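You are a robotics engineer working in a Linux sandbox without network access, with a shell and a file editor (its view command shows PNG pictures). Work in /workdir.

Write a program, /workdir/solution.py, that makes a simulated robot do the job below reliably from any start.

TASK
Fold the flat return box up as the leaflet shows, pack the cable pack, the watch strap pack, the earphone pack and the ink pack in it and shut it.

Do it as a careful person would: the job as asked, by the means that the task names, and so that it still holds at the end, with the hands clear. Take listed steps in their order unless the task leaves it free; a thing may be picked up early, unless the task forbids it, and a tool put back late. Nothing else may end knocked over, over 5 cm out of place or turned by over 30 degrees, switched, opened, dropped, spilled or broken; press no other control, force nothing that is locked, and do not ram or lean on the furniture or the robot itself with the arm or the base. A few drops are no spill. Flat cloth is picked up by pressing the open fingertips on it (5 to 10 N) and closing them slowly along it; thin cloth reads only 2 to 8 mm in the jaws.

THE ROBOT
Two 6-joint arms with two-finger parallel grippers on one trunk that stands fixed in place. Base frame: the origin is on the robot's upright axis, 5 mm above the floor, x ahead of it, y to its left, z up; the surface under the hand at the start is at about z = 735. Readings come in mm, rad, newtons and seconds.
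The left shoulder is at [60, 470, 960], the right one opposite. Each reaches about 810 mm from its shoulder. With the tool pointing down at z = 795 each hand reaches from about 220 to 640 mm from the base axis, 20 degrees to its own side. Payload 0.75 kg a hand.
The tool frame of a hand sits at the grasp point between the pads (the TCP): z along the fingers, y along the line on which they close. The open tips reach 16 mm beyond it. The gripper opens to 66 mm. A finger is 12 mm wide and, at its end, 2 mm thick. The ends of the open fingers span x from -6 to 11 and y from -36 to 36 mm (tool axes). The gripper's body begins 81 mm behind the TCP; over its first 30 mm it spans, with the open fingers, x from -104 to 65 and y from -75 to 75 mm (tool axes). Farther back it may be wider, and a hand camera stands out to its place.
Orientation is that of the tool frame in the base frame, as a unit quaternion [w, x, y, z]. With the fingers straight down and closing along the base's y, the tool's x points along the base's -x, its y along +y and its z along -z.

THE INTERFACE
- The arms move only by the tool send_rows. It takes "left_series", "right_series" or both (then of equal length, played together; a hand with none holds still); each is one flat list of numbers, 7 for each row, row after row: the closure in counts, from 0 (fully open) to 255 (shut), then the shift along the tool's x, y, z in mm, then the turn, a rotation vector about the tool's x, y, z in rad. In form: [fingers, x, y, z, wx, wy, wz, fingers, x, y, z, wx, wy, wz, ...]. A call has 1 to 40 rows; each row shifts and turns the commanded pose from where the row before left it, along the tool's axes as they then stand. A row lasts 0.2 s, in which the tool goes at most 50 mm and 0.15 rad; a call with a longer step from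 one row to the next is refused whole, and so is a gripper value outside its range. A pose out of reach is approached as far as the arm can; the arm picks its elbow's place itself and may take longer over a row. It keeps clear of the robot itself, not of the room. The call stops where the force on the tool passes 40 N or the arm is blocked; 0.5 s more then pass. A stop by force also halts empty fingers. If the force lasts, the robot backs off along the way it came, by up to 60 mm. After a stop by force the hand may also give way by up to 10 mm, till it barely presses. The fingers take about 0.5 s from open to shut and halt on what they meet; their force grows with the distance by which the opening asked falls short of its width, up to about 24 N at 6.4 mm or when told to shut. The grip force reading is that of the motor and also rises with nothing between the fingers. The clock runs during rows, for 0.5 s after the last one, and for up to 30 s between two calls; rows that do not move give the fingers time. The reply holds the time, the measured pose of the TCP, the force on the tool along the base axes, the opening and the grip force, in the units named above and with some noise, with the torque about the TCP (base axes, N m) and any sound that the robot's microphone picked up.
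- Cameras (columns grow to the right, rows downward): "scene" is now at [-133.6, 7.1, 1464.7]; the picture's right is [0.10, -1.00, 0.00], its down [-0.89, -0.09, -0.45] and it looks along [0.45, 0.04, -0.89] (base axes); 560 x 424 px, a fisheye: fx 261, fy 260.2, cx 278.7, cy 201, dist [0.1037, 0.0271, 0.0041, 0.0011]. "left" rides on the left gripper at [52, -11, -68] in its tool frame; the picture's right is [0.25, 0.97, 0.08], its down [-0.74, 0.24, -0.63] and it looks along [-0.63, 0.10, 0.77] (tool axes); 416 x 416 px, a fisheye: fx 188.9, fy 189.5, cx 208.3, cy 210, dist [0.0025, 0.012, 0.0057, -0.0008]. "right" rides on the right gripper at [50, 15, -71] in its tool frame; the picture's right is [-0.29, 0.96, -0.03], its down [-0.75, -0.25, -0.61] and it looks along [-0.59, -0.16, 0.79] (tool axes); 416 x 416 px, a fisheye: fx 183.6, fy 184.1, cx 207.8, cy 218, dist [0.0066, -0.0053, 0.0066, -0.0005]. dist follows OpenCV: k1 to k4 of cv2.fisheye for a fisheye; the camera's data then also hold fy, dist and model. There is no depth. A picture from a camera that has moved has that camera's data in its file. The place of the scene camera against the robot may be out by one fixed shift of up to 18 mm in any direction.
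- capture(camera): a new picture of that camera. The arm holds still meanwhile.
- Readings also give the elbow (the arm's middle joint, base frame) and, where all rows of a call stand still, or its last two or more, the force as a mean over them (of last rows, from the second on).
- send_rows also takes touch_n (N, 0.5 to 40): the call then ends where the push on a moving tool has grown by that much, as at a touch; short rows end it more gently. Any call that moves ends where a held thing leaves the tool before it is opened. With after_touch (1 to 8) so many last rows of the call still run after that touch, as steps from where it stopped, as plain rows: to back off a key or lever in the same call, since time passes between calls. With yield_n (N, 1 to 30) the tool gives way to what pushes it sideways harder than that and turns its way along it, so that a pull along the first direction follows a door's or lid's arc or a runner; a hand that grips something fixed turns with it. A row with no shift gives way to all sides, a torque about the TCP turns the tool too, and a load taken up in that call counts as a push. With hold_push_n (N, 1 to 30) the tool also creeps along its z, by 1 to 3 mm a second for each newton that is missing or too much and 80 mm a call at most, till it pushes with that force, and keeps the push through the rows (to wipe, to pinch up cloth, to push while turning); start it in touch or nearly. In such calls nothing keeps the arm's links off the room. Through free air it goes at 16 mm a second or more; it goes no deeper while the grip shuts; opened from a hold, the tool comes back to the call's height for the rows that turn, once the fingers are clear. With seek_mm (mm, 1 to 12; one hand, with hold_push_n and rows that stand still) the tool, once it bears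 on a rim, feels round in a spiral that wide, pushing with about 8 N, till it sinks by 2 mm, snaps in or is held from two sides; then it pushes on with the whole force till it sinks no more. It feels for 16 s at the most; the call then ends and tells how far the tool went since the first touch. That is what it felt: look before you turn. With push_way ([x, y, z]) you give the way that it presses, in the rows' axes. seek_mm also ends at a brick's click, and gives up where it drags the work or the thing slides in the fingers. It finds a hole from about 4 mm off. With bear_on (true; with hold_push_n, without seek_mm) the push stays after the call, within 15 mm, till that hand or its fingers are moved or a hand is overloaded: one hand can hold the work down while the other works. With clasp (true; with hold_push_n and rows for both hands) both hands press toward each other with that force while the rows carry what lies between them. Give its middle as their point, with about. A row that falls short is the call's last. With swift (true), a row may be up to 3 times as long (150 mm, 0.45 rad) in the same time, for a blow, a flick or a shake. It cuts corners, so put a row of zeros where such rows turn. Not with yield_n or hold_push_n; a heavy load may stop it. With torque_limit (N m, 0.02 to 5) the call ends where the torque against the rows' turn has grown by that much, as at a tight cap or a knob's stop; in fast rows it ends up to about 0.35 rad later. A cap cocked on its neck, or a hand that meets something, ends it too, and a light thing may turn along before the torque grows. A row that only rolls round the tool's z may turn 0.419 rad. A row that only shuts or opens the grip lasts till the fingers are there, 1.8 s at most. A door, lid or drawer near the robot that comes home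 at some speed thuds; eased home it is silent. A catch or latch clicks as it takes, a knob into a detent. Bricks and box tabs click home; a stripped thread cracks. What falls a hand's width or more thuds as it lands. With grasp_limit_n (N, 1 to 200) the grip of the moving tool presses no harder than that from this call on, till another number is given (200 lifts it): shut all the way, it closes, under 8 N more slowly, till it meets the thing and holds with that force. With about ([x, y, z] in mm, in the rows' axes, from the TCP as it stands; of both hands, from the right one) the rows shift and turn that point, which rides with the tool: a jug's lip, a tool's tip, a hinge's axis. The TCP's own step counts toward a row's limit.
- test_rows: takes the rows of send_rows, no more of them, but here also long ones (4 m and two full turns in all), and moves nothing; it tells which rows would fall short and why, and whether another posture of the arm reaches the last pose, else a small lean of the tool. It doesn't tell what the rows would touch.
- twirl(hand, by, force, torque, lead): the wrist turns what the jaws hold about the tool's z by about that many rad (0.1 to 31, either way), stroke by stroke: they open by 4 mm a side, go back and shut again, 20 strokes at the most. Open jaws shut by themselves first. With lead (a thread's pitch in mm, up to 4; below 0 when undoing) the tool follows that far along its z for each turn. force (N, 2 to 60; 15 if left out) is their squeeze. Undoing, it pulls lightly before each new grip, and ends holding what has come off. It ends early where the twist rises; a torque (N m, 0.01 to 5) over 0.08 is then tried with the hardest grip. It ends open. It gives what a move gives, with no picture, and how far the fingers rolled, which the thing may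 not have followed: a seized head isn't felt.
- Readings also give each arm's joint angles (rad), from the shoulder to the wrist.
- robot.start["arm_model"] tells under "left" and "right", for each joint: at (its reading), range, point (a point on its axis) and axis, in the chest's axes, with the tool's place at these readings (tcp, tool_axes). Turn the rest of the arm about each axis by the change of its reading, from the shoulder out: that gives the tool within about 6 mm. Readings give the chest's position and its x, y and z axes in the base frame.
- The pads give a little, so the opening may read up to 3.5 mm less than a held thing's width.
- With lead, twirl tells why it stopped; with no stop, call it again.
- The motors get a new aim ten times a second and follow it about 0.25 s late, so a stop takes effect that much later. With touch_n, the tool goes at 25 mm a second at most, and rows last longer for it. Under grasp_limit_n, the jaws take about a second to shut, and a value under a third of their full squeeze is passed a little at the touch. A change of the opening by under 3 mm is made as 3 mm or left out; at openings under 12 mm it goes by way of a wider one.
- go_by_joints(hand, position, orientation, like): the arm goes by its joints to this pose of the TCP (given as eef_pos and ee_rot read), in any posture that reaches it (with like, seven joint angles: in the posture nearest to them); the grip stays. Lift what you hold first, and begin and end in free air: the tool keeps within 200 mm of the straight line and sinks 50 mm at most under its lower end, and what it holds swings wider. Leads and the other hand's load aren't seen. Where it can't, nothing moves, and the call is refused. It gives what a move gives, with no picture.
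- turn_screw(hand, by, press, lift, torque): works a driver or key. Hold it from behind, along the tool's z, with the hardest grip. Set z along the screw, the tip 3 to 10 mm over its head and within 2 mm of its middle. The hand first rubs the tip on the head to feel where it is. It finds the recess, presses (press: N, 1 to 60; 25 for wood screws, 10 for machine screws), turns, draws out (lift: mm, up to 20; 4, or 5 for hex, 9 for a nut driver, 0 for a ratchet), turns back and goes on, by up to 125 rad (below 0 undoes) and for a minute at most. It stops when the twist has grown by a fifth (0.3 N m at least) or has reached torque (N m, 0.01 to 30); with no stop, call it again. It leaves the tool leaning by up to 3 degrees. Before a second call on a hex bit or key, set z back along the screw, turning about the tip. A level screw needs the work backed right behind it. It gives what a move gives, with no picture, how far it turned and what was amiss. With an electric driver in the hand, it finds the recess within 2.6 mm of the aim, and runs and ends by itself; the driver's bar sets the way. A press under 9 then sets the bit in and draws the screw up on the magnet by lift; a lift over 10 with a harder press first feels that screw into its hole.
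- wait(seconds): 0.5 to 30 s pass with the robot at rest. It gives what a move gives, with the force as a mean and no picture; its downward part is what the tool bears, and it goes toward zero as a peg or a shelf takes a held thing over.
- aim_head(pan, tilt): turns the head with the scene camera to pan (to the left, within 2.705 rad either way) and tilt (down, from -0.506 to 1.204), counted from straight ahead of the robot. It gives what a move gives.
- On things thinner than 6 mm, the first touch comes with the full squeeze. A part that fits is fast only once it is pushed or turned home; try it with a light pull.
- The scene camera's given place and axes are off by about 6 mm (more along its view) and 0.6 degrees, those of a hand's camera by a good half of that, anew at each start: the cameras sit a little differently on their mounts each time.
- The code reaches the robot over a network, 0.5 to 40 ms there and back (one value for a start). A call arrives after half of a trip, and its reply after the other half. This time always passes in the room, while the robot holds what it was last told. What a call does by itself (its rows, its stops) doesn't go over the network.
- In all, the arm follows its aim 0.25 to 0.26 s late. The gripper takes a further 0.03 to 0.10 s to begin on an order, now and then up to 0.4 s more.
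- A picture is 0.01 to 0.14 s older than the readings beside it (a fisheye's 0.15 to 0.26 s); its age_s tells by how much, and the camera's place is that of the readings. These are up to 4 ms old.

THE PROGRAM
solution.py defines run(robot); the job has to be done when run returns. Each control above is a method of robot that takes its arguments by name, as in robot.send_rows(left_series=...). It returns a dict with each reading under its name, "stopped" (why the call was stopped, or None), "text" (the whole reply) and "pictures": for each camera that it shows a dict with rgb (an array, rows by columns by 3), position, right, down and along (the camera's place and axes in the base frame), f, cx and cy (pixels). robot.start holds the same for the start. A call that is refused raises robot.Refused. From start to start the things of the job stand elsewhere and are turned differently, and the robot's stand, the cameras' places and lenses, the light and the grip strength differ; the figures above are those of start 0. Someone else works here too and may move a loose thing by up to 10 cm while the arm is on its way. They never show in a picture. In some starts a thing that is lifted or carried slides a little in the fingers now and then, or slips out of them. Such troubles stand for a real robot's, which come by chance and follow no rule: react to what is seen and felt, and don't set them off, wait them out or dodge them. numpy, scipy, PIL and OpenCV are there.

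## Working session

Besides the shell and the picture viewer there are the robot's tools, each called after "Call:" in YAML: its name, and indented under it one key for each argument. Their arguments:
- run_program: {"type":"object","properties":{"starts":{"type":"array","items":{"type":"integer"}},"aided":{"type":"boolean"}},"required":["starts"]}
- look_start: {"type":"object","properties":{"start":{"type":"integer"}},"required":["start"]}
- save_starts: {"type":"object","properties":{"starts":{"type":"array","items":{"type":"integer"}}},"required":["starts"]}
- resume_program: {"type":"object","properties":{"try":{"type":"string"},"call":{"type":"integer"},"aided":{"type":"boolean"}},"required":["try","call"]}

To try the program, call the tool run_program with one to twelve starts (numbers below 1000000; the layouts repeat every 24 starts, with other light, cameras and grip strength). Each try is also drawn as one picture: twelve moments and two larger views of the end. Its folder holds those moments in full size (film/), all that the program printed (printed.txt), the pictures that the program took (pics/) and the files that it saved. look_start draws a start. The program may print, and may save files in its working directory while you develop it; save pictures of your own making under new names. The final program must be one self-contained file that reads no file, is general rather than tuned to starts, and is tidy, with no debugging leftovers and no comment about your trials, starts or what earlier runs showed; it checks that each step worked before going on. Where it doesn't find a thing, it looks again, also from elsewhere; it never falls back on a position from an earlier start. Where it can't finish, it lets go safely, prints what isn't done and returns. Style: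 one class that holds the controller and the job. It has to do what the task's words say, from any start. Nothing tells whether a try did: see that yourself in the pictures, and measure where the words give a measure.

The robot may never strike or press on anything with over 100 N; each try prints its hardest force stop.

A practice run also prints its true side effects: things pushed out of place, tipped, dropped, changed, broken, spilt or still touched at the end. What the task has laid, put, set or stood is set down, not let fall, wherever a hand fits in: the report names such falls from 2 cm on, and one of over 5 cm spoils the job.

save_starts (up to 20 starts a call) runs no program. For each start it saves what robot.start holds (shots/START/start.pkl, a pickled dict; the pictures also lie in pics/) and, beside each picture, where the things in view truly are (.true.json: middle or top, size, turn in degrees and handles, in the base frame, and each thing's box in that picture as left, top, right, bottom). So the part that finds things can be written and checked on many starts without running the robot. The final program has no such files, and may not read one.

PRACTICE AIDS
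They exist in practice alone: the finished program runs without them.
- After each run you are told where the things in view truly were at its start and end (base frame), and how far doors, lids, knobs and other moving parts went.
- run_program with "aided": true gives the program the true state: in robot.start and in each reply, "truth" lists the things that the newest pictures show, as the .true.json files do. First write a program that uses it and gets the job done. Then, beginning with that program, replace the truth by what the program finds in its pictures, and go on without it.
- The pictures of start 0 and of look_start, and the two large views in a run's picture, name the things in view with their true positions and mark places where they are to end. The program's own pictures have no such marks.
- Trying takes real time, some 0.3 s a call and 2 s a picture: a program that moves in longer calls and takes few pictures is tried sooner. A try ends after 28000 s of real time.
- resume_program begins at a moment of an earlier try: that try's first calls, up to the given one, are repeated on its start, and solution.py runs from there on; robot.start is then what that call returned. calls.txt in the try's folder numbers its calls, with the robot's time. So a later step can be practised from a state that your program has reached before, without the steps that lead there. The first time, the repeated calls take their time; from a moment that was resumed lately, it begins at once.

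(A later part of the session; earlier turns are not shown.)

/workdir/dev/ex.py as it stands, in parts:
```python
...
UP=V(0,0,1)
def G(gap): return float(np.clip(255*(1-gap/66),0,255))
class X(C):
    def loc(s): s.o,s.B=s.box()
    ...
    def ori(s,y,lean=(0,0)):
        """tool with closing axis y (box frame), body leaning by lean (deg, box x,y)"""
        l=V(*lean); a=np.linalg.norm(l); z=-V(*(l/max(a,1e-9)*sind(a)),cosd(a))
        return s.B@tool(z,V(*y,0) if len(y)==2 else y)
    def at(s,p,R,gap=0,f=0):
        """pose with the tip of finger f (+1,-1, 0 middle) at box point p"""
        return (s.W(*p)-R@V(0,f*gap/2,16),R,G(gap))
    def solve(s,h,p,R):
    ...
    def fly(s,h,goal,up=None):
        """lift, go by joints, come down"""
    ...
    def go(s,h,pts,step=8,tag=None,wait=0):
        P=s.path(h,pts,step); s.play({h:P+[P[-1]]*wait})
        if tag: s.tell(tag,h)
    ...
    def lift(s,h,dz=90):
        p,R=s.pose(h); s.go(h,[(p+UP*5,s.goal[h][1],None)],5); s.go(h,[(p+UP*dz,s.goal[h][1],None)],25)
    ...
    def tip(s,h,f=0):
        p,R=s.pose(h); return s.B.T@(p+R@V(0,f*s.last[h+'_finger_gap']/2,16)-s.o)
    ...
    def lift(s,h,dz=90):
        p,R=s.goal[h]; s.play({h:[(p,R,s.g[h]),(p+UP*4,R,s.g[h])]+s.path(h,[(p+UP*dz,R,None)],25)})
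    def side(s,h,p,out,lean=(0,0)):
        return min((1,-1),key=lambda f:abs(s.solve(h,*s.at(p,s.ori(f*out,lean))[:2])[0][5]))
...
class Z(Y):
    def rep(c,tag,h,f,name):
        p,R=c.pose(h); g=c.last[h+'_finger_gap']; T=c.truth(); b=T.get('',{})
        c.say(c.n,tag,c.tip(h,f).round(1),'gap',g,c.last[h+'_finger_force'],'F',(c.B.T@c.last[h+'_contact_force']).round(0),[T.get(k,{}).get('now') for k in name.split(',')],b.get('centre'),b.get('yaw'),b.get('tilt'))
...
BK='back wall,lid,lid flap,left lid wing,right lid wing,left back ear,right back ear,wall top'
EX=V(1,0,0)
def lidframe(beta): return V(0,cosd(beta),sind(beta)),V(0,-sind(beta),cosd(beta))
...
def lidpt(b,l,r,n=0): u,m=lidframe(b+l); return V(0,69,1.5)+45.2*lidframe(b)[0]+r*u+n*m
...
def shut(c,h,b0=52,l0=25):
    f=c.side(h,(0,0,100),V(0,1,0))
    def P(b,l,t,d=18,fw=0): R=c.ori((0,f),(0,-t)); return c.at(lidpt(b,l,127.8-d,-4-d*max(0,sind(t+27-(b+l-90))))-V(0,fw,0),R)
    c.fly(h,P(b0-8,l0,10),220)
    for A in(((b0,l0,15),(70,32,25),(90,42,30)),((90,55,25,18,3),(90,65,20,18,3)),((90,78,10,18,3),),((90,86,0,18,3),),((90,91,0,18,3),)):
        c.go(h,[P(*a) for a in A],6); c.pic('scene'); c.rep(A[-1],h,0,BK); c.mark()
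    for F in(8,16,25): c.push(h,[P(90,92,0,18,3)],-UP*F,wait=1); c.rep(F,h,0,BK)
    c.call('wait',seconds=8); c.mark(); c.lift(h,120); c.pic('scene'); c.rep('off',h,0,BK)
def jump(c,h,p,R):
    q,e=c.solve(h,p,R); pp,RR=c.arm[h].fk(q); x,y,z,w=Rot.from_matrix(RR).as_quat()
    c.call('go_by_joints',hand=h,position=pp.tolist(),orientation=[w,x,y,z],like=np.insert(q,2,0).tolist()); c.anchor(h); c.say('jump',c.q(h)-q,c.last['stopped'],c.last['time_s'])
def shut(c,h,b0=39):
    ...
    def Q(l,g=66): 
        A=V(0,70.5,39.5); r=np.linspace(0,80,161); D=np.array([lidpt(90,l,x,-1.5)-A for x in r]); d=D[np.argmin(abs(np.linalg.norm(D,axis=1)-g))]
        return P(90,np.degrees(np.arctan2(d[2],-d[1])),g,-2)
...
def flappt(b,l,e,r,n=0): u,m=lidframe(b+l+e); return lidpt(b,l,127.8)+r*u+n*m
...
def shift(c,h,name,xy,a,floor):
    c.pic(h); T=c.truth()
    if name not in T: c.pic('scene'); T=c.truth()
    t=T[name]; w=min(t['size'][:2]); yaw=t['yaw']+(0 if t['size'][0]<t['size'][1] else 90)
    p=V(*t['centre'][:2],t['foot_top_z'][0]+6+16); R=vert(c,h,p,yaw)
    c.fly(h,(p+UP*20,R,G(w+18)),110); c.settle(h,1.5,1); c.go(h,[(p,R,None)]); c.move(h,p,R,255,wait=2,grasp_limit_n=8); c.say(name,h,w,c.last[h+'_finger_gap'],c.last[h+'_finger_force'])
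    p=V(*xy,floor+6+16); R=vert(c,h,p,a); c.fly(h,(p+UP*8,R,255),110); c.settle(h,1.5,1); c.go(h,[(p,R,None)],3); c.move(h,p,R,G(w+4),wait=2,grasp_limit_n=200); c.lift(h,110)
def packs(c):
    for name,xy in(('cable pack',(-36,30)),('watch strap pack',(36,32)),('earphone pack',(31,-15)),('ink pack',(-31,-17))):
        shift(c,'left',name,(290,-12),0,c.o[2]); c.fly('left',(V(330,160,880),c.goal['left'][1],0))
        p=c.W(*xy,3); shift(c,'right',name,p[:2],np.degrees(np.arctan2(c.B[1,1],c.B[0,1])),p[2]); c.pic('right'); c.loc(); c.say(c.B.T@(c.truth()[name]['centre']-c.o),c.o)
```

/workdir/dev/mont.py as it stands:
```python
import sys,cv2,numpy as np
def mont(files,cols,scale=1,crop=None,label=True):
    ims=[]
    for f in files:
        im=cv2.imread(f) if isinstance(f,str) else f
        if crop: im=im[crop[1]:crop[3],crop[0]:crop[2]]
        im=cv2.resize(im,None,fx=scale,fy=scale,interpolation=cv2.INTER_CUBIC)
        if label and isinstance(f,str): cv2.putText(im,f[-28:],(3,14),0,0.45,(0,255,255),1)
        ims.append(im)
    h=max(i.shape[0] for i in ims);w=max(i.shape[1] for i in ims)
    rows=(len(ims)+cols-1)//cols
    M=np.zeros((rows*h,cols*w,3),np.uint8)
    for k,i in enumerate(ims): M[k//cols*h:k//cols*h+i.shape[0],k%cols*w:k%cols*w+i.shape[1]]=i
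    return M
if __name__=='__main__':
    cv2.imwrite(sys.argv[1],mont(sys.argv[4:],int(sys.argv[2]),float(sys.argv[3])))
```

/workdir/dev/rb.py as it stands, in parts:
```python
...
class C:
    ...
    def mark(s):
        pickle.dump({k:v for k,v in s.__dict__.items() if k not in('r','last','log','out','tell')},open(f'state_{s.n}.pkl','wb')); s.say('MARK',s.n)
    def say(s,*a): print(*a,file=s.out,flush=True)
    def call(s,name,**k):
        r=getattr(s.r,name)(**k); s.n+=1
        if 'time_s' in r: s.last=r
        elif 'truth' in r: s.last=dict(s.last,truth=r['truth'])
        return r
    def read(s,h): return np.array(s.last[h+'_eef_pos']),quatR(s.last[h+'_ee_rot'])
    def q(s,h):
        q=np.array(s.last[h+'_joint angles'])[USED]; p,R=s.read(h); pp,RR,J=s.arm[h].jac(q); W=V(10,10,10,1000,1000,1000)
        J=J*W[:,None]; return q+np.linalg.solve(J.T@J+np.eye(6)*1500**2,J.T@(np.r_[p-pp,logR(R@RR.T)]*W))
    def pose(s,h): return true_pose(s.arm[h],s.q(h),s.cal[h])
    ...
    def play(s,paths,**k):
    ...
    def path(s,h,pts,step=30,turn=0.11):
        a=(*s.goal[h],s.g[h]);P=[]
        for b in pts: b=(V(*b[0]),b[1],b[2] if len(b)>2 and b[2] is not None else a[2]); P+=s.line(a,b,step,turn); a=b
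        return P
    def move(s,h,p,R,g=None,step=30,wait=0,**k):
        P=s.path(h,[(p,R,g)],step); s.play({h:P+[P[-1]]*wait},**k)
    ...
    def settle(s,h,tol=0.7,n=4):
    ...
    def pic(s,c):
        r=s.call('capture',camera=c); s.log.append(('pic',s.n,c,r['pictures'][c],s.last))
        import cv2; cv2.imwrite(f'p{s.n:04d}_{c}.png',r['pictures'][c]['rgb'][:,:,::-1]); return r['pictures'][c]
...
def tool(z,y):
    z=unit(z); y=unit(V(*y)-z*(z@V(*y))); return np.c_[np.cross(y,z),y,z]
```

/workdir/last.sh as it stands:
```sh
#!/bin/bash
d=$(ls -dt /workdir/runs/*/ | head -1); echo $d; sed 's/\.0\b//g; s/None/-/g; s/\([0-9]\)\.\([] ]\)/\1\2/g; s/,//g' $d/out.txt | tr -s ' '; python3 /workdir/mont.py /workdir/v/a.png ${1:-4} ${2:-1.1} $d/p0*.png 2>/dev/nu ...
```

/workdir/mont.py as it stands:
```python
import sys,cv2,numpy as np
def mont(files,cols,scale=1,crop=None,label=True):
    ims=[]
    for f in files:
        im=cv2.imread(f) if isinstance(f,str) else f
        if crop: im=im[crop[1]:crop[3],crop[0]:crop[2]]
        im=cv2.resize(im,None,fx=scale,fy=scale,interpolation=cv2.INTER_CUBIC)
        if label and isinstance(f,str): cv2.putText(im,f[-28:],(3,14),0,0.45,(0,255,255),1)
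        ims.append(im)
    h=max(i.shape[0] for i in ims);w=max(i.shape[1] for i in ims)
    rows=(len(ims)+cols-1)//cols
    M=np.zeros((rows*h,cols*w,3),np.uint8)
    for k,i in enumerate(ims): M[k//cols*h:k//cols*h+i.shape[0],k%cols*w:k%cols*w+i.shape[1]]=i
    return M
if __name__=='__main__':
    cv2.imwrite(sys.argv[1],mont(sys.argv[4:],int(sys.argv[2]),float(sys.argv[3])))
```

Call:
resume_program:
  try: "075_start4"
  call: 353
  aided: true

```text
start 4: the program crashed; ended at 819 s after 54 calls; force stops 3, the hardest at 40 N; side effects: none; picture: runs/076_start4/film.png
truly, at the start (base frame, mm): flat return box middle [315.0, -120.0, 736.0], turned -89.0 degrees; cable pack middle [302.0, 94.0, 747.0], turned -144.0 degrees; flat return box inside top [317.0, -120.0, 737.0], turned -89.0 degrees; watch strap pack middle [304.0, 173.0, 747.0], turned -143.0 degrees; earphone pack middle [401.0, 96.0, 748.0], turned 105.0 degrees; ink pack middle [413.0, 186.0, 748.0], turned 105.0 degrees; flat return box back wall middle [407.0, -119.0, 736.0], turned to -0.0 degrees (shut 90.0, open 0.0); flat return box right side middle [317.0, -229.0, 736.0], turned to 0.0 degrees (shut 90.0, open 0.0); flat return box front wall middle [223.0, -121.0, 736.0], turned to -0.0 degrees (shut 90.0, open 0.0); flat return box left side middle [314.0, -11.0, 736.0], turned to 0.0 degrees (shut 90.0, open 0.0); flat return box wall top middle [198.0, -122.0, 736.0], turned to -0.0 degrees (shut 90.0, open 0.0); flat return box right back ear middle [408.0, -227.0, 736.0], turned to 0.0 degrees (shut 90.0, open 0.0); flat return box right front ear middle [223.0, -230.0, 736.0], turned to -0.0 degrees (shut 90.0, open 0.0); flat return box left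 back ear middle [405.0, -10.0, 736.0], turned to 0.0 degrees (shut 90.0, open 0.0); flat return box inner wall middle [172.0, -122.0, 736.0], turned to 0.0 degrees (shut 90.0, open 0.0); flat return box left front ear middle [219.0, -12.0, 736.0], turned to -0.0 degrees (shut 90.0, open 0.0)
truly, at the end (base frame, mm): flat return box middle [323.0, -143.0, 736.0], turned -171.0 degrees; cable pack middle [291.0, -15.0, 743.0], turned 180.0 degrees; flat return box inside top [323.0, -145.0, 737.0], turned -171.0 degrees; watch strap pack middle [291.0, -17.0, 760.0], turned -177.0 degrees; earphone pack middle [290.0, -15.0, 779.0], turned 0.0 degrees; ink pack middle [413.0, 186.0, 748.0], turned 105.0 degrees; flat return box wall top middle [313.0, -78.0, 782.0], turned to 76.7 degrees (shut 90.0, open 0.0); flat return box front wall middle [312.0, -74.0, 759.0], turned to 89.5 degrees (shut 90.0, open 0.0); flat return box inner wall middle [314.0, -81.0, 760.0], turned to 102.2 degrees (shut 90.0, open 0.0); flat return box right front ear middle [255.0, -87.0, 759.0], turned to 89.6 degrees (shut 90.0, open 0.0); flat return box right back ear middle [272.0, -218.0, 759.0], turned to 88.9 degrees (shut 90.0, open 0.0); flat return box right side middle [237.0, -156.0, 759.0], turned to 88.8 degrees (shut 90.0, open 0.0); flat return box right lid wing middle [264.0, -299.0, 819.0], turned to 90.8 degrees (shut 90.0, open 0.0); flat return box back wall middle [336.0, -229.0, 750.0], turned to 39.0 degrees (shut 90.0, open 0.0); flat return box lid middle [347.0, -295.0, 805.0], turned to 0.2 degrees (shut 90.0, open 0.0); flat return box left back ear middle [394.0, -199.0, 759.0], turned to 88.1 degrees (shut 90.0, open 0.0)
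truly, parts that move: flat return box back wall turns from 90 (shut) to 0 (open) degrees: -0 at the start, -0 to 39 on the way, 39 at the end; flat return box right side turns from 90 (shut) to 0 (open) degrees: 0 at the start, 0 to 88.8 on the way, 88.8 at the end; flat return box front wall turns from 90 (shut) to 0 (open) degrees: -0 at the start, -0 to 89.5 on the way, 89.5 at the end; flat return box left side turns from 90 (shut) to 0 (open) degrees: 0 at the start, 0 to 88.8 on the way, 88.8 at the end; flat return box wall top turns from 90 (shut) to 0 (open) degrees: -0 at the start, -0 to 76.7 on the way, 76.7 at the end; flat return box right back ear turns from 90 (shut) to 0 (open) degrees: 0 at the start, 0 to 89 on the way, 88.9 at the end; flat return box right front ear turns from 90 (shut) to 0 (open) degrees: -0 at the start, -0 to 89.6 on the way, 89.6 at the end; flat return box left back ear turns from 90 (shut) to 0 (open) degrees: 0 at the start, 0 to 88.8 on the way, 88.1 at the end
Traceback (most recent call last):
  File "solution.py", line 6, in run
    packs(c); c.mark()
    ~~~~~^^^
  File "/workdir/dev/ex.py", line 412, in packs
    shift(c,'left',name,(290,-12),0,c.o[2]); c.fly('left',(V(330,160,880),c.goal['left'][1],0))
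    ~~~~~^^^^^^^^^^^^^^^^^^^^^^^^^^^^^^^^^^
  File "/workdir/dev/ex.py", line 409, in shift
    p=V(*xy,floor+6+16); R=vert(c,h,p,a); c.fly(h,(p+UP*8,R,255),110); c.settle(h,1.5,1); c.go(h,[(p,R,None)],3); c.move(h,p,R,G(w+4),wait=2,grasp_limit_n=200); c.lift(h,110)
                                                                                                                                                                 ~~~~~~^^^^^^^
  File "/workdir/dev/ex.py", line 81, in lift
    p,R=s.goal[h]; s.play({h:[(p,R,s.g[h]),(p+UP*4,R,s.g[h])]+s.path(h,[(p+UP*dz,R,None)],25)})
                   ~~~~~~^^^^^^^^^^^^^^^^^^^^^^^^^^^^^^^^^^^^^^^^^^^^^^^^^^^^^^^^^^^^^^^^^^^^^^
  File "/workdir/dev/rb.py", line 54, in play
    for h in paths: assert np.linalg.norm(s.err(h))<30,(h,s.err(h),s.q(h),s.qd[h])
                           ^^^^^^^^^^^^^^^^^^^^^^^^^^^
AssertionError: ('left', array([ -5.28,  11.42, -37.29]), array([ 1.13,  0.79,  1.12, -0.01,  1.3 , -0.4 ]), array([ 1.13,  0.72,  1.11, -0.01,  1.29, -0.41]))
```

```bash
cd /workdir; ./last.sh 6 0.55
```

```text
/workdir/runs/076_start4/
jump [ 0 0.03 -0 0 -0 -0 ] - 700.9
cable pack left 38 37.2 5.5
 >> stopped in row 28 (right hand): the force on the tool passed its limit at 40 N (the readings are from after the stop) (hand on the other arm); the commanded pose is now the measured one
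 >> stopped in row 16 (right hand): the force on the tool passed its limit at 40 N (the readings are from after the stop) (hand on the other arm); the commanded pose is now the measured one
 >> stopped in row 6 (right hand): the force on the tool passed its limit at 40 N (the readings are from after the stop) (hand on the other arm); the commanded pose is now the measured one
cable pack right 38 35.3 0.1
[ 11.27 -133.41 8.5 ] [ 323 -143 734.5]
watch strap pack left 32 31.6 6.8
watch strap pack right 32 31.6 5
 >> stopped in row 8 (right hand): the held thing left the tool; the commanded pose is now the measured one
[ 12.57 -131.59 25.5 ] [ 323 -143 734.5]
earphone pack left 45 44.5 6.7
 >> stopped in row 33 (left hand): the held thing left the tool; the commanded pose is now the measured one
```

```bash
cd /workdir; sed -i 's/V(330,160,880),c.goal/V(330,300,900),c.goal/; s/G(w+4),wait=2,grasp_limit_n=200); c.lift(h,110)/G(w+7),wait=2,grasp_limit_n=200); c.go(h,[(p+UP*20,R,None)]); c.lift(h,90)/' dev/ex.py
```

```text
(no output)
```

Call:
resume_program:
  try: "075_start4"
  call: 353
  aided: true

```text
start 4: the program crashed; ended at 822 s after 62 calls; force stops 0; side effects: none; picture: runs/077_start4/film.png
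truly, at the start (base frame, mm): flat return box middle [315.0, -120.0, 736.0], turned -89.0 degrees; cable pack middle [302.0, 94.0, 747.0], turned -144.0 degrees; flat return box inside top [317.0, -120.0, 737.0], turned -89.0 degrees; watch strap pack middle [304.0, 173.0, 747.0], turned -143.0 degrees; earphone pack middle [401.0, 96.0, 748.0], turned 105.0 degrees; ink pack middle [413.0, 186.0, 748.0], turned 105.0 degrees; flat return box back wall middle [407.0, -119.0, 736.0], turned to -0.0 degrees (shut 90.0, open 0.0); flat return box right side middle [317.0, -229.0, 736.0], turned to 0.0 degrees (shut 90.0, open 0.0); flat return box front wall middle [223.0, -121.0, 736.0], turned to -0.0 degrees (shut 90.0, open 0.0); flat return box left side middle [314.0, -11.0, 736.0], turned to 0.0 degrees (shut 90.0, open 0.0); flat return box wall top middle [198.0, -122.0, 736.0], turned to -0.0 degrees (shut 90.0, open 0.0); flat return box right back ear middle [408.0, -227.0, 736.0], turned to 0.0 degrees (shut 90.0, open 0.0); flat return box right front ear middle [223.0, -230.0, 736.0], turned to -0.0 degrees (shut 90.0, open 0.0); flat return box left back ear middle [405.0, -10.0, 736.0], turned to 0.0 degrees (shut 90.0, open 0.0); flat return box inner wall middle [172.0, -122.0, 736.0], turned to 0.0 degrees (shut 90.0, open 0.0); flat return box left front ear middle [219.0, -12.0, 736.0], turned to -0.0 degrees (shut 90.0, open 0.0)
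truly, at the end (base frame, mm): flat return box middle [323.0, -143.0, 736.0], turned -172.0 degrees; cable pack middle [366.0, -166.0, 746.0], turned 99.0 degrees; flat return box inside top [324.0, -145.0, 737.0], turned -172.0 degrees; watch strap pack middle [293.0, -180.0, 746.0], turned 98.0 degrees; earphone pack middle [295.0, -15.0, 744.0], turned 0.0 degrees; ink pack middle [413.0, 186.0, 748.0], turned 105.0 degrees; flat return box wall top middle [314.0, -78.0, 782.0], turned to 76.7 degrees (shut 90.0, open 0.0); flat return box front wall middle [313.0, -75.0, 759.0], turned to 89.5 degrees (shut 90.0, open 0.0); flat return box inner wall middle [314.0, -82.0, 760.0], turned to 102.2 degrees (shut 90.0, open 0.0); flat return box right front ear middle [256.0, -87.0, 759.0], turned to 89.6 degrees (shut 90.0, open 0.0); flat return box right back ear middle [272.0, -220.0, 759.0], turned to 84.4 degrees (shut 90.0, open 0.0); flat return box right side middle [237.0, -156.0, 759.0], turned to 88.8 degrees (shut 90.0, open 0.0); flat return box right lid wing middle [264.0, -300.0, 819.0], turned to 90.8 degrees (shut 90.0, open 0.0); flat return box back wall middle [336.0, -229.0, 750.0], turned to 38.5 degrees (shut 90.0, open 0.0); flat return box lid middle [346.0, -296.0, 804.0], turned to 0.2 degrees (shut 90.0, open 0.0); flat return box left back ear middle [394.0, -202.0, 759.0], turned to 84.1 degrees (shut 90.0, open 0.0)
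truly, parts that move: flat return box back wall turns from 90 (shut) to 0 (open) degrees: -0 at the start, -0 to 39 on the way, 38.5 at the end; flat return box right side turns from 90 (shut) to 0 (open) degrees: 0 at the start, 0 to 88.8 on the way, 88.8 at the end; flat return box front wall turns from 90 (shut) to 0 (open) degrees: -0 at the start, -0 to 89.5 on the way, 89.5 at the end; flat return box left side turns from 90 (shut) to 0 (open) degrees: 0 at the start, 0 to 88.8 on the way, 88.8 at the end; flat return box wall top turns from 90 (shut) to 0 (open) degrees: -0 at the start, -0 to 76.7 on the way, 76.7 at the end; flat return box right back ear turns from 90 (shut) to 0 (open) degrees: 0 at the start, 0 to 89 on the way, 84.4 at the end; flat return box right front ear turns from 90 (shut) to 0 (open) degrees: -0 at the start, -0 to 89.6 on the way, 89.6 at the end; flat return box left back ear turns from 90 (shut) to 0 (open) degrees: 0 at the start, 0 to 88.8 on the way, 84.1 at the end
Traceback (most recent call last):
  File "solution.py", line 6, in run
    packs(c); c.mark()
    ~~~~~^^^
  File "/workdir/dev/ex.py", line 412, in packs
    shift(c,'left',name,(290,-12),0,c.o[2]); c.fly('left',(V(330,300,900),c.goal['left'][1],0))
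    ~~~~~^^^^^^^^^^^^^^^^^^^^^^^^^^^^^^^^^^
  File "/workdir/dev/ex.py", line 409, in shift
    p=V(*xy,floor+6+16); R=vert(c,h,p,a); c.fly(h,(p+UP*8,R,255),110); c.settle(h,1.5,1); c.go(h,[(p,R,None)],3); c.move(h,p,R,G(w+7),wait=2,grasp_limit_n=200); c.go(h,[(p+UP*20,R,None)]); c.lift(h,90)
                                                                                                                                                                                             ~~~~~~^^^^^^
  File "/workdir/dev/ex.py", line 81, in lift
    p,R=s.goal[h]; s.play({h:[(p,R,s.g[h]),(p+UP*4,R,s.g[h])]+s.path(h,[(p+UP*dz,R,None)],25)})
                   ~~~~~~^^^^^^^^^^^^^^^^^^^^^^^^^^^^^^^^^^^^^^^^^^^^^^^^^^^^^^^^^^^^^^^^^^^^^^
  File "/workdir/dev/rb.py", line 54, in play
    for h in paths: assert np.linalg.norm(s.err(h))<30,(h,s.err(h),s.q(h),s.qd[h])
                           ^^^^^^^^^^^^^^^^^^^^^^^^^^^
AssertionError: ('left', array([  1.41,  11.12, -30.64]), array([ 1.12,  0.78,  1.12, -0.02,  1.3 , -0.41]), array([ 1.13,  0.72,  1.11, -0.01,  1.29, -0.41]))
```

```bash
cd /workdir; ./last.sh 6 0.55
```

```text
/workdir/runs/077_start4/
jump [ 0 0.03 -0 0 -0 -0 ] - 700.9
cable pack left 38 37.2 5.6
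cable pack right 38 37.2 6.5
[-39.22 28.98 11.5 ] [ 323 -143 734.5]
watch strap pack left 32 31.6 7.7
watch strap pack right 32 31.4 9.2
[34.86 32.46 11.5 ] [ 323 -143 734.5]
earphone pack left 45 44.5 7.6
```

```bash
cd /workdir; sed -i "s/(-36,30)),('watch strap pack',(36,32)),('earphone pack',(31,-15)),('ink pack',(-31,-17))/(-36,24)),('watch strap pack',(36,27)),('earphone pack',(31,-18)),('ink pack',(-31,-20))/; s/c.say(c.B.T@(c.truth()\[name\]\['centre'\]-c.o),c.o)/&; c.fly('right',(V(350,-350,930),c.goal['right'][1],0))/" dev/ex.py
```

```text
(no output)
```

Call:
resume_program:
  try: "075_start4"
  call: 353
  aided: true

```text
start 4: the program ran to its end; ended at 998 s after 138 calls; force stops 2, the hardest at 54 N; side effects: flat box flap is still touched; ink pack was let fall 5 cm into its place; picture: runs/078_start4/film.png
truly, at the start (base frame, mm): flat return box middle [315.0, -120.0, 736.0], turned -89.0 degrees; cable pack middle [302.0, 94.0, 747.0], turned -144.0 degrees; flat return box inside top [317.0, -120.0, 737.0], turned -89.0 degrees; watch strap pack middle [304.0, 173.0, 747.0], turned -143.0 degrees; earphone pack middle [401.0, 96.0, 748.0], turned 105.0 degrees; ink pack middle [413.0, 186.0, 748.0], turned 105.0 degrees; flat return box back wall middle [407.0, -119.0, 736.0], turned to -0.0 degrees (shut 90.0, open 0.0); flat return box right side middle [317.0, -229.0, 736.0], turned to 0.0 degrees (shut 90.0, open 0.0); flat return box front wall middle [223.0, -121.0, 736.0], turned to -0.0 degrees (shut 90.0, open 0.0); flat return box left side middle [314.0, -11.0, 736.0], turned to 0.0 degrees (shut 90.0, open 0.0); flat return box wall top middle [198.0, -122.0, 736.0], turned to -0.0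 degrees (shut 90.0, open 0.0); flat return box right back ear middle [408.0, -227.0, 736.0], turned to 0.0 degrees (shut 90.0, open 0.0); flat return box right front ear middle [223.0, -230.0, 736.0], turned to -0.0 degrees (shut 90.0, open 0.0); flat return box left back ear middle [405.0, -10.0, 736.0], turned to 0.0 degrees (shut 90.0, open 0.0); flat return box inner wall middle [172.0, -122.0, 736.0], turned to 0.0 degrees (shut 90.0, open 0.0); flat return box left front ear middle [219.0, -12.0, 736.0], turned to -0.0 degrees (shut 90.0, open 0.0)
truly, at the end (base frame, mm): flat return box middle [325.0, -159.0, 736.0], turned -174.0 degrees; cable pack middle [365.0, -175.0, 746.0], turned 96.0 degrees; flat return box inside top [325.0, -161.0, 737.0], turned -174.0 degrees; watch strap pack middle [294.0, -195.0, 746.0], turned 97.0 degrees; earphone pack middle [293.0, -143.0, 747.0], turned -84.0 degrees; ink pack middle [291.0, -12.0, 744.0], turned 7.0 degrees; flat return box lid flap middle [329.0, -201.0, 901.0], turned to 57.6 degrees (shut 90.0, open 0.0); flat return box wall top middle [319.0, -93.0, 781.0], turned to 91.9 degrees (shut 90.0, open 0.0); flat return box front wall middle [318.0, -90.0, 759.0], turned to 89.4 degrees (shut 90.0, open 0.0); flat return box inner wall middle [319.0, -97.0, 759.0], turned to 87.2 degrees (shut 90.0, open 0.0); flat return box lid middle [332.0, -236.0, 834.0], turned to 51.4 degrees (shut 90.0, open 0.0); flat return box left lid wing middle [413.0, -211.0, 832.0], turned to 89.5 degrees (shut 90.0, open 0.0); flat return box right lid wing middle [249.0, -227.0, 832.0], turned to 90.8 degrees (shut 90.0, open 0.0); flat return box left side middle [411.0, -151.0, 759.0], turned to 89.7 degrees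 (shut 90.0, open 0.0); flat return box right side middle [239.0, -167.0, 759.0], turned to 89.6 degrees (shut 90.0, open 0.0); flat return box left back ear middle [392.0, -219.0, 758.0], turned to 89.1 degrees (shut 90.0, open 0.0)
truly, parts that move: flat return box back wall turns from 90 (shut) to 0 (open) degrees: -0 at the start, -0 to 90.6 on the way, 89.9 at the end; flat return box right side turns from 90 (shut) to 0 (open) degrees: 0 at the start, 0 to 89.7 on the way, 89.6 at the end; flat return box front wall turns from 90 (shut) to 0 (open) degrees: -0 at the start, -0 to 90.2 on the way, 89.4 at the end; flat return box left side turns from 90 (shut) to 0 (open) degrees: 0 at the start, 0 to 89.7 on the way, 89.7 at the end; flat return box wall top turns from 90 (shut) to 0 (open) degrees: -0 at the start, -0 to 92.3 on the way, 91.9 at the end; flat return box right back ear turns from 90 (shut) to 0 (open) degrees: 0 at the start, 0 to 90.1 on the way, 90.1 at the end; flat return box right front ear turns from 90 (shut) to 0 (open) degrees: -0 at the start, -0 to 89.9 on the way, 89.6 at the end; flat return box left back ear turns from 90 (shut) to 0 (open) degrees: 0 at the start, 0 to 90.1 on the way, 89.1 at the end
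```

```bash
cd /workdir; ./last.sh 6 0.55
```

```text
/workdir/runs/078_start4/
jump [ 0 0.03 -0 0 0 -0 ] - 700.8
cable pack left 38 37.2 5.7
cable pack right 38 37.2 6.2
[-39.1 22.17 11.5 ] [ 323 -143 734.5]
watch strap pack left 32 31.6 7.8
watch strap pack right 32 31.6 7.2
[34.12 30.03 11.5 ] [ 323 -143 734.5]
earphone pack left 45 44.5 7.3
earphone pack right 45 44.5 7.2
[ 30.77 -17.64 12.5 ] [ 323 -142 734.5]
ink pack left 39 38.1 6.2
ink pack right 39 37.8 8.3
 >> stopped in row 6 (right hand): the held thing left the tool; the commanded pose is now the measured one
 >> stopped in row 5 (right hand): the force on the tool passed its limit at 44 N (the readings are from after the stop); the commanded pose is now the measured one
 >> stopped in row 4 (right hand): the force on the tool passed its limit at 54 N (the readings are from after the stop); the commanded pose is now the measured one
[ 21.77 -155.9 9.5 ] [ 328 -165 734.5]
MARK 455
jump [-0 0 0.01 -0.02 -0 0 ] - 923.9
[ 0.92 0.92 1.42 1.52 0.67 -0.48]
MARK 457
(array([-0.3 0.4 2.19 0.91 1.26 0.48]) np.float64(0.009091319356651514)) (array([0.69 0.37 2.05 0.37 0.63 1.8 ]) np.float64(0.003766768989756644))
461 [ -5.2 149.4 123 ] gap 50.1 0 F [-4 1 -2] [59.7 2.5 69.6 89.5 90.8 - - 92] [327 -168 736] -173 0
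463 [ -5.8 106.5 114.3] gap 50.1 0.1 F [-1 1 2] [74.2 4.4 69.6 89.5 90.8 88.8 - 92] [327 -168 736] -173 0
465 [-6 79.4 96.9] gap 50.1 0.1 F [2 1 1] [86.9 5.1 69.6 89.5 90.8 89.3 89.3 92] [327 -168 736] -173 0
467 [-7.9 57.2 85.7] gap 50.1 0.2 F [-0 2 -1] [90.6 24.2 69.6 89.5 90.8 90.1 90.1 92] [326 -167 736] -175 0
469 [-7.2 38.4 77.4] gap 50.1 0.1 F [ 1 2 -1] [90.6 48.3 69.6 89.5 90.8 90.1 90.1 92] [326 -167 736] -175 0
471 [-7.4 29 69.2] gap 50.1 0 F [2 4 2] [90.6 62.3 69.6 89.5 90.8 90.1 90.1 92] [326 -167 736] -176 0
MARK 471
473 at [ -0.8 -72.6 78.7] gap 0 25.6 F [-3 4 -1] [90.6 61.9 68.2 89.5 90.8 90.1 90.1 92] [325 -165 736] -176 0
475 80 [ -0.9 -64.6 71.4] gap 0 25.9 F [ 2 -5 2] [90.5 61.8 85.2 89.5 90.8 90.1 90.1 92] [326 -165 736] -176 0
477 90 [ -1 -62.4 69.7] gap 0 26 F [ 3 -5 3] [90.5 61.9 89.5 89.5 90.8 90.1 90.1 92] [326 -165 736] -176 0
479 103 [ -0.8 -57.8 67.5] gap 0 24.8 F [ 2 -6 2] [90.5 61.9 97.7 89.5 90.8 90.1 90.1 92] [326 -165 736] -176 0
MARK 479
481 74 [ -0.5 -59.6 53.1] gap 0 25.7 F [ 2 -4 1] [90.5 66.5 94.4 89.5 - 90.1 90.1 92] [326 -165 736] -176 0
483 80 [ -0.6 -58.9 47.4] gap 0 25.9 F [ 2 -5 3] [90.6 68.9 96.6 89.5 - 90.1 90.1 92] [326 -165 736] -176 0
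484 out [ -1.1 -85.9 58.2] gap 0 25 F [-2 5 -4] [90.5 69.7 71 89.5 - 90 90.1 92] [325 -163 736] -176 0
485 91 [-7.3 19.8 56.5] gap 49.8 0 F [2 1 4] [90.6 78.4 68.2 89.5 - 90 90.1 92] [325 -163 736] -176 0
486 8 [-6.6 20.1 53.7] gap 49.8 0 F [1 0 6] [90 82.3 56.1 89.5 - 89.9 90.1 92] [325 -163 736] -176 0
MARK 487
489 off [ -3.6 20.2 170.8] gap 50.1 0.1 F [ 1 0 -3] [- 51.5 57.4 89.5 90.8 89.1 - 92] [325 -159 736] -174 0
491 off [ -3.7 20.2 171.3] gap 50.1 0 F [ 0 -0 -2] [- 51.4 57.6 89.5 90.8 89.1 - 91.9] [325 -159 736] -174 0
```

```bash
cd /workdir; cat >> dev/ex.py <<'E'
def tuck(c,h,L='left'):
    f=np.sign(tool(-UP,EX)[1,0])*-1
    def P(l,r,t,F): R=c.ori((f,0),(0,t)); p,R,g=c.at(lidpt(90,l,r,-1.5),R); return p,R,G(50),-F*c.B@lidframe(90+l)[1]
    def lam(): t=c.tip(h)-V(0,69,46.7); return 90-np.degrees(np.arctan2(t[2]-1.6,-t[1]))
    RL=c.goal[L][1]; Q=lambda l,e,r,n=2,F=0:(*c.at(flappt(90,l,e,r,-1.5-n),RL),c.B@V(0,F,0))
    c.play({h:[P(68,r,25,4) for r in(46,52,58,64,70)]}); l=lam(); c.rep(l,h,0,BK)
    c.go(L,[c.at((0,-100,42),RL),c.at((0,-100,85),RL),Q(l,70,19,10)[:3]]); c.settle(L,1.5,1); c.rep('at',L,0,BK)
    c.play({L:[Q(l,70,19,6),Q(l,70,19,2)]+[Q(l,e,19,1,(e-70)/5) for e in(78,86,94,103)]}); c.pic('scene'); c.rep('in',L,0,BK); c.mark()
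    for A in(np.linspace(l,76,4),np.linspace(76,80,3)): c.play({h:[P(a,70,22,6) for a in A],L:[Q(a,101,19,1,6) for a in A]}); c.pic('scene'); c.rep(lam(),L,0,BK)
    c.go(L,[c.at((0,-90,58),RL)]); c.rep('out',L,0,BK)
    c.play({h:[P(a,70,15,8) for a in(82,85,88,91,91)]}); c.rep('91',h,0,BK)
    for F in(14,20): c.play({h:[P(91,70,15,F)]*2}); c.rep(F,h,0,BK)
    c.call('wait',seconds=8); c.mark(); c.lift(h,120); c.pic('scene'); c.rep('off',h,0,BK); c.call('wait',seconds=30); c.pic('scene'); c.rep('off',h,0,BK)
E
cat > solution.py <<'E'
import sys; sys.path.insert(0,'/workdir/dev')
from ex import *
def run(robot):
    c=Z(robot,state=('078_start4',471)); h='right'; L='left'; c.tell=lambda *a:0; c.pic('scene'); c.loc()
    tuck(c,h)
E
```

```text
(no output)
```

Call:
resume_program:
  try: "078_start4"
  call: 471
  aided: true

```text
start 4: the program crashed; ended at 937 s after 2 calls; force stops 2, the hardest at 55 N; side effects: none; picture: runs/079_start4/film.png
truly, at the start (base frame, mm): flat return box middle [315.0, -120.0, 736.0], turned -89.0 degrees; cable pack middle [302.0, 94.0, 747.0], turned -144.0 degrees; flat return box inside top [317.0, -120.0, 737.0], turned -89.0 degrees; watch strap pack middle [304.0, 173.0, 747.0], turned -143.0 degrees; earphone pack middle [401.0, 96.0, 748.0], turned 105.0 degrees; ink pack middle [413.0, 186.0, 748.0], turned 105.0 degrees; flat return box back wall middle [407.0, -119.0, 736.0], turned to -0.0 degrees (shut 90.0, open 0.0); flat return box right side middle [317.0, -229.0, 736.0], turned to 0.0 degrees (shut 90.0, open 0.0); flat return box front wall middle [223.0, -121.0, 736.0], turned to -0.0 degrees (shut 90.0, open 0.0); flat return box left side middle [314.0, -11.0, 736.0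], turned to 0.0 degrees (shut 90.0, open 0.0); flat return box wall top middle [198.0, -122.0, 736.0], turned to -0.0 degrees (shut 90.0, open 0.0); flat return box right back ear middle [408.0, -227.0, 736.0], turned to 0.0 degrees (shut 90.0, open 0.0); flat return box right front ear middle [223.0, -230.0, 736.0], turned to -0.0 degrees (shut 90.0, open 0.0); flat return box left back ear middle [405.0, -10.0, 736.0], turned to 0.0 degrees (shut 90.0, open 0.0); flat return box inner wall middle [172.0, -122.0, 736.0], turned to 0.0 degrees (shut 90.0, open 0.0); flat return box left front ear middle [219.0, -12.0, 736.0], turned to -0.0 degrees (shut 90.0, open 0.0)
truly, at the end (base frame, mm): flat return box middle [293.0, -175.0, 736.0], turned -176.0 degrees; cable pack middle [325.0, -230.0, 749.0], turned 110.0 degrees; flat return box inside top [293.0, -177.0, 737.0], turned -176.0 degrees; watch strap pack middle [248.0, -224.0, 746.0], turned 87.0 degrees; earphone pack middle [254.0, -155.0, 747.0], turned -98.0 degrees; ink pack middle [309.0, -183.0, 747.0], turned -147.0 degrees; flat return box wall top middle [288.0, -109.0, 782.0], turned to 76.7 degrees (shut 90.0, open 0.0); flat return box front wall middle [287.0, -106.0, 759.0], turned to 89.5 degrees (shut 90.0, open 0.0); flat return box inner wall middle [288.0, -113.0, 760.0], turned to 102.2 degrees (shut 90.0, open 0.0); flat return box right front ear middle [229.0, -114.0, 759.0], turned to 89.6 degrees (shut 90.0, open 0.0); flat return box left side middle [379.0, -168.0, 759.0], turned to 88.4 degrees (shut 90.0, open 0.0); flat return box right side middle [206.0, -181.0, 759.0], turned to 88.7 degrees (shut 90.0, open 0.0); flat return box left back ear middle [360.0, -242.0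, 759.0], turned to 77.0 degrees (shut 90.0, open 0.0); flat return box right back ear middle [236.0, -245.0, 759.0], turned to 89.0 degrees (shut 90.0, open 0.0); flat return box back wall middle [299.0, -265.0, 743.0], turned to 19.0 degrees (shut 90.0, open 0.0); flat return box right lid wing middle [224.0, -351.0, 787.0], turned to 90.8 degrees (shut 90.0, open 0.0)
truly, parts that move: flat return box back wall turns from 90 (shut) to 0 (open) degrees: -0 at the start, -0 to 39 on the way, 19 at the end; flat return box right side turns from 90 (shut) to 0 (open) degrees: 0 at the start, 0 to 88.8 on the way, 88.7 at the end; flat return box front wall turns from 90 (shut) to 0 (open) degrees: -0 at the start, -0 to 89.6 on the way, 89.5 at the end; flat return box left side turns from 90 (shut) to 0 (open) degrees: 0 at the start, 0 to 88.8 on the way, 88.4 at the end; flat return box wall top turns from 90 (shut) to 0 (open) degrees: -0 at the start, -0 to 76.7 on the way, 76.7 at the end; flat return box right back ear turns from 90 (shut) to 0 (open) degrees: 0 at the start, 0 to 89 on the way, 89 at the end; flat return box right front ear turns from 90 (shut) to 0 (open) degrees: -0 at the start, -0 to 89.6 on the way, 89.6 at the end; flat return box left back ear turns from 90 (shut) to 0 (open) degrees: 0 at the start, 0 to 88.8 on the way, 77 at the end
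Traceback (most recent call last):
  File "solution.py", line 5, in run
    tuck(c,h)
    ~~~~^^^^^
  File "/workdir/dev/ex.py", line 419, in tuck
    c.play({h:[P(68,r,25,4) for r in(46,52,58,64,70)]}); l=lam(); c.rep(l,h,0,BK)
    ~~~~~~^^^^^^^^^^^^^^^^^^^^^^^^^^^^^^^^^^^^^^^^^^^^^
  File "/workdir/dev/rb.py", line 54, in play
    for h in paths: assert np.linalg.norm(s.err(h))<30,(h,s.err(h),s.q(h),s.qd[h])
                           ^^^^^^^^^^^^^^^^^^^^^^^^^^^
AssertionError: ('right', array([-245.57, -109.86,   38.79]), array([ 1.82, -0.38,  2.69, -0.26,  0.85,  3.01]), array([0.68, 0.23, 2.23, 0.72, 0.56, 1.51]))
```

```bash
cd /workdir; ./last.sh 3 0.9
```

```text
/workdir/runs/079_start4/
 >> right hand out of reach approached as far as the arm can: row 1 (row 1: joint 6 at its end (1 is at the shoulder); short by 11 mm and 0.017 rad)
```

```bash
cd /workdir; python3 - <<'E'
s=open('dev/ex.py').read()
s=s.replace("c.fly(h,(p+UP*8,R,255),110); c.settle","c.fly(h,(p+UP*8,R,255),110)\n    if c.last['stopped']: c.say('lost at',c.pose(h)[0]); c.move(h,*c.goal[h],0); return shift(c,h,name,xy,a,floor)\n    c.settle")
open('dev/ex.py','w').write(s)
E
cat > solution.py <<'E'
import sys; sys.path.insert(0,'/workdir/dev')
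from ex import *
def run(robot):
    c=Z(robot,state=('075_start4',353)); h='right'; L='left'; c.tell=lambda *a:0
    R=c.goal[L][1]; c.go(L,[c.at((0,-85,38),R),c.at((0,-85,100),R)],20); jump(c,L,V(330,160,880),DOWN)
    packs(c); c.mark()
    p=c.at((0,-85,38),R)[0]; jump(c,L,p+UP*60,R); c.go(L,[c.at((0,-85,38),R),c.at((0,-72,38),R)]); c.say(c.q(L)); c.mark()
    shut(c,h); tuck(c,h)
E
```

```text
(no output)
```

Call:
resume_program:
  try: "075_start4"
  call: 353
  aided: true

```text
start 4: the program ran to its end; ended at 1006 s after 143 calls; force stops 0; side effects: none; picture: runs/080_start4/film.png
truly, at the start (base frame, mm): flat return box middle [315.0, -120.0, 736.0], turned -89.0 degrees; cable pack middle [302.0, 94.0, 747.0], turned -144.0 degrees; flat return box inside top [317.0, -120.0, 737.0], turned -89.0 degrees; watch strap pack middle [304.0, 173.0, 747.0], turned -143.0 degrees; earphone pack middle [401.0, 96.0, 748.0], turned 105.0 degrees; ink pack middle [413.0, 186.0, 748.0], turned 105.0 degrees; flat return box back wall middle [407.0, -119.0, 736.0], turned to -0.0 degrees (shut 90.0, open 0.0); flat return box right side middle [317.0, -229.0, 736.0], turned to 0.0 degrees (shut 90.0, open 0.0); flat return box front wall middle [223.0, -121.0, 736.0], turned to -0.0 degrees (shut 90.0, open 0.0); flat return box left side middle [314.0, -11.0, 736.0], turned to 0.0 degrees (shut 90.0, open 0.0); flat return box wall top middle [198.0, -122.0, 736.0], turned to -0.0 degrees (shut 90.0, open 0.0); flat return box right back ear middle [408.0, -227.0, 736.0], turned to 0.0 degrees (shut 90.0, open 0.0); flat return box right front ear middle [223.0, -230.0, 736.0], turned to -0.0 degrees (shut 90.0, open 0.0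); flat return box left back ear middle [405.0, -10.0, 736.0], turned to 0.0 degrees (shut 90.0, open 0.0); flat return box inner wall middle [172.0, -122.0, 736.0], turned to 0.0 degrees (shut 90.0, open 0.0); flat return box left front ear middle [219.0, -12.0, 736.0], turned to -0.0 degrees (shut 90.0, open 0.0)
truly, at the end (base frame, mm): flat return box middle [322.0, -152.0, 736.0], turned -174.0 degrees; cable pack middle [363.0, -176.0, 746.0], turned 97.0 degrees; flat return box inside top [322.0, -154.0, 737.0], turned -174.0 degrees; watch strap pack middle [293.0, -184.0, 746.0], turned 96.0 degrees; earphone pack middle [288.0, -135.0, 747.0], turned -84.0 degrees; ink pack middle [350.0, -126.0, 747.0], turned -84.0 degrees; flat return box wall top middle [315.0, -86.0, 782.0], turned to 77.2 degrees (shut 90.0, open 0.0); flat return box front wall middle [315.0, -83.0, 759.0], turned to 89.5 degrees (shut 90.0, open 0.0); flat return box inner wall middle [316.0, -90.0, 760.0], turned to 101.7 degrees (shut 90.0, open 0.0); flat return box lid flap middle [328.0, -210.0, 904.0], turned to 57.8 degrees (shut 90.0, open 0.0); flat return box lid middle [331.0, -238.0, 834.0], turned to 48.9 degrees (shut 90.0, open 0.0); flat return box left lid wing middle [411.0, -213.0, 834.0], turned to 89.4 degrees (shut 90.0, open 0.0); flat return box right lid wing middle [248.0, -229.0, 834.0], turned to 90.3 degrees (shut 90.0, open 0.0); flat return box left side middle [409.0, -143.0, 759.0], turned to 88.7 degrees (shut 90.0, open 0.0); flat return box right side middle [236.0, -161.0, 759.0], turned to 88.7 degrees (shut 90.0, open 0.0); flat return box left back ear middle [390.0, -212.0, 759.0], turned to 88.1 degrees (shut 90.0, open 0.0)
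truly, parts that move: flat return box back wall turns from 90 (shut) to 0 (open) degrees: -0 at the start, -0 to 90.6 on the way, 90.5 at the end; flat return box right side turns from 90 (shut) to 0 (open) degrees: 0 at the start, 0 to 88.8 on the way, 88.7 at the end; flat return box front wall turns from 90 (shut) to 0 (open) degrees: -0 at the start, -0 to 90.5 on the way, 89.5 at the end; flat return box left side turns from 90 (shut) to 0 (open) degrees: 0 at the start, 0 to 88.8 on the way, 88.7 at the end; flat return box wall top turns from 90 (shut) to 0 (open) degrees: -0 at the start, -0 to 77.2 on the way, 77.2 at the end; flat return box right back ear turns from 90 (shut) to 0 (open) degrees: 0 at the start, 0 to 90.1 on the way, 90.1 at the end; flat return box right front ear turns from 90 (shut) to 0 (open) degrees: -0 at the start, -0 to 89.6 on the way, 89.6 at the end; flat return box left back ear turns from 90 (shut) to 0 (open) degrees: 0 at the start, 0 to 90.1 on the way, 88.1 at the end
```

```bash
cd /workdir; ./last.sh 6 0.55
```

```text
/workdir/runs/080_start4/
jump [ 0 0.03 -0 0 -0 -0 ] - 700.9
cable pack left 38 37.2 5.6
cable pack right 38 37.2 6.6
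[-37.12 21.86 11.5 ] [ 323 -143 734.5]
watch strap pack left 32 31.6 7.8
watch strap pack right 32 31.6 5.9
[31.67 27.38 11.5 ] [ 323 -143 734.5]
earphone pack left 45 44.5 7.6
earphone pack right 45 44.5 7.3
 >> stopped in row 6 (right hand): the held thing left the tool; the commanded pose is now the measured one
lost at [288.73 -14.62 842.58]
earphone pack right 45 44.5 6.6
[ 31.51 -18.95 12.5 ] [ 323 -143 734.5]
ink pack left 39 38.1 5.7
ink pack right 39 38.1 5
[-30.62 -22.81 12.5 ] [ 323 -143 734.5]
MARK 462
jump [-0 0 0.02 -0 -0 0 ] - 929.4
[ 0.91 0.85 1.53 1.55 0.67 -0.55]
MARK 464
(array([-0.22 0.41 2.17 0.93 1.26 0.5 ]) np.float64(0.009305263279981296)) (array([0.74 0.4 1.99 0.36 0.65 1.82]) np.float64(0.003631713621013462))
468 [ -2 148.1 121.8] gap 50.1 0.1 F [-3 2 -2] [60.4 2.6 69.6 89.5 90.8 - - 76.7] [324 -147 736] -172 0
470 [ -3.3 105.3 111.2] gap 50.1 0.1 F [-1 2 1] [75.1 4.4 69.6 89.5 90.8 88.8 - 76.7] [324 -147 736] -172 0
472 [-2.6 80.6 91.7] gap 50.1 0 F [2 2 2] [87 4.9 69.6 89.5 90.8 89.3 89.3 76.7] [324 -147 736] -172 0
474 [-6.8 57.3 84.1] gap 50.1 0.1 F [ 1 3 -1] [90.6 26.1 69.6 89.5 90.8 90.1 90.1 76.7] [323 -146 736] -173 0
476 [-6.5 38.2 74.8] gap 50.1 0 F [ 0 3 -0] [90.6 50.6 69.6 89.5 90.8 90.1 90.1 76.7] [322 -145 736] -173 0
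478 [-5.8 29.5 64.5] gap 50.1 0.2 F [2 3 3] [90.6 67 69.6 89.5 90.8 90.1 90.1 76.7] [322 -145 736] -174 0
MARK 478
479 64.32295981682284 [-7.4 6.1 78.5] gap 50.1 0.1 F [3 3 1] [90.6 63.9 69.6 89.5 90.8 90.1 - 76.6] [322 -146 736] -174 0
481 at [ -0.7 -65.8 94.8] gap 0 25.3 F [-3 5 -3] [90.5 63.8 69.6 89.5 90.8 90.1 - 76.6] [322 -146 736] -174 0
483 in [ 2.2 -47.9 92.1] gap 0 26 F [ 2 -7 2] [86.3 69.2 89.6 89.5 90.8 89.9 - 76.6] [322 -146 736] -174 0
MARK 483
485 70.47098950458593 [ 2.5 -49.6 70 ] gap 0 25.9 F [ 0 -1 3] [85.4 78 80.6 89.4 90.3 89.2 - 76.6] [322 -152 736] -174 0
487 71.03533023654688 [ 1.5 -48.5 69.2] gap 0 25 F [ 5 -16 15] [85.4 78 80.7 89.4 90.3 89.2 - 77.2] [323 -153 736] -174 0
488 out [ -0.8 -87.7 59.2] gap 0 26.1 F [-2 4 -4] [88 77.9 71 89.4 90.3 89.4 - 77.2] [323 -153 736] -174 0
489 91 [-7.7 -6.7 58 ] gap 50.1 0.5 F [0 1 4] [90.6 82.7 52.9 89.4 90.3 90.1 - 77.2] [323 -153 736] -174 0
490 14 [-7.5 -7.5 58.1] gap 50.1 0 F [2 2 1] [90.5 82.7 52.8 89.4 90.3 90.1 - 77.2] [323 -152 736] -174 0
491 20 [-7.5 -8.7 58.4] gap 50.1 0 F [ 1 1 -0] [90.5 82.6 53.6 89.4 90.3 90.1 - 77.2] [323 -152 736] -174 0
MARK 492
494 off [ -0.9 -1.7 167.4] gap 50.1 0.1 F [-0 -0 -2] [- 48.9 57.8 89.4 90.3 88.1 - 77.2] [322 -152 736] -174 0
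496 off [ -1.3 -1.9 168.3] gap 50.1 0.1 F [-0 -0 -3] [- 48.9 57.8 89.4 90.3 88.1 - 77.2] [322 -152 736] -174 0
```

```bash
cd /workdir; cat >> dev/ex.py <<'E'
def shut(c,h,b0=39,L='left',part=(0,1)):
    f=c.side(h,(0,70,60),V(0,1,0),(0,35)); A=V(0,70,38)
    def P(b,l,r,t,n=0): return c.at(lidpt(b,l,r,-1.5-n),c.ori((0,f),(0,t)),66,-f)
    def Q(l,F=0,Fy=0):
        D=np.array([lidpt(90,l,x,-1.5)-A for x in np.linspace(0,80,321)]); d=D[np.argmin(abs(np.linalg.norm(D,axis=1)-66))]
        return (*c.at(A,c.ori((0,f),(0,np.degrees(np.arctan2(d[2],-d[1])))),66,f),-F*c.B@lidframe(90+l)[1]-c.B@V(0,Fy,0))
    def lam(): t=c.tip(h,-f)-V(0,69,46.7); return 90-np.degrees(np.arctan2(t[2]-1.6,-t[1]))
    if 0 in part:
        c.say(c.solve(h,*P(b0,0,135,55,25)[:2]),c.solve(h,*Q(45)[:2]),c.solve(h,*Q(90)[:2]))
        c.fly(h,P(b0,0,135,55,25),220); c.settle(h,1.5,1)
        for S in([P(b0,0,110,55,14),P(60,0,100,55,4)],[P(75,0,70,55,2)],[P(85,5,56,55,2)],[P(90,33,55,53,1)]):
            c.go(h,S,6); c.pic('scene'); c.rep('',h,-f,BK)
        c.play({h:[Q(l,3) for l in range(42,68,3)]}); c.pic('scene'); c.rep(lam(),h,f,BK); c.mark()
    RL=c.goal[L][1]; T=lambda l,e,r,n=2,F=0:(*c.at(flappt(90,l,e,r,-1.5-n),RL),c.B@V(0,F,0)); l=lam()
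    c.go(L,[c.at((0,-100,42),RL),c.at((0,-100,80),RL),T(l,70,25,10)[:3]]); c.settle(L,1.5,1); c.pic('scene'); c.rep('at',L,0,BK)
    E=(78,86,94,102,110); c.play({L:[T(l,70,25,6),T(l,70,25,2)]+[T(l,e,25,1,(e-70)/4) for e in E],h:[Q(66,3)]*2+[Q(66,3,(e-70)/4) for e in E]}); c.pic('scene'); c.rep('in',L,0,BK); c.rep(lam(),h,f,BK); c.mark()
    for S in(np.linspace(66,72,4),np.linspace(72,77,3)): c.play({h:[Q(a,7,10) for a in S],L:[T(a,108,25,1,10) for a in S]}); c.pic('scene'); c.rep(lam(),L,0,BK)
    c.play({h:[Q(a,14,10) for a in(78,80,81)]}); c.rep(lam(),L,0,BK)
    c.play({L:c.path(L,[c.at((0,-90,58),RL)],8),h:[Q(81,10,3),Q(81,8)]}); c.rep('out',L,0,BK)
    c.play({h:[Q(a,10) for a in(82,85,88,91,91)]}); c.rep('91',h,f,BK)
    for F in(16,22): c.play({h:[Q(92,F)]*2}); c.rep(F,h,f,BK)
    c.call('wait',seconds=8); c.mark(); c.lift(h,120); c.pic('scene'); c.rep('off',h,0,BK); c.call('wait',seconds=30); c.pic('scene'); c.rep('off',h,0,BK)
E
sed -i 's/; tuck(c,h)//' solution.py
```

```text
(no output)
```

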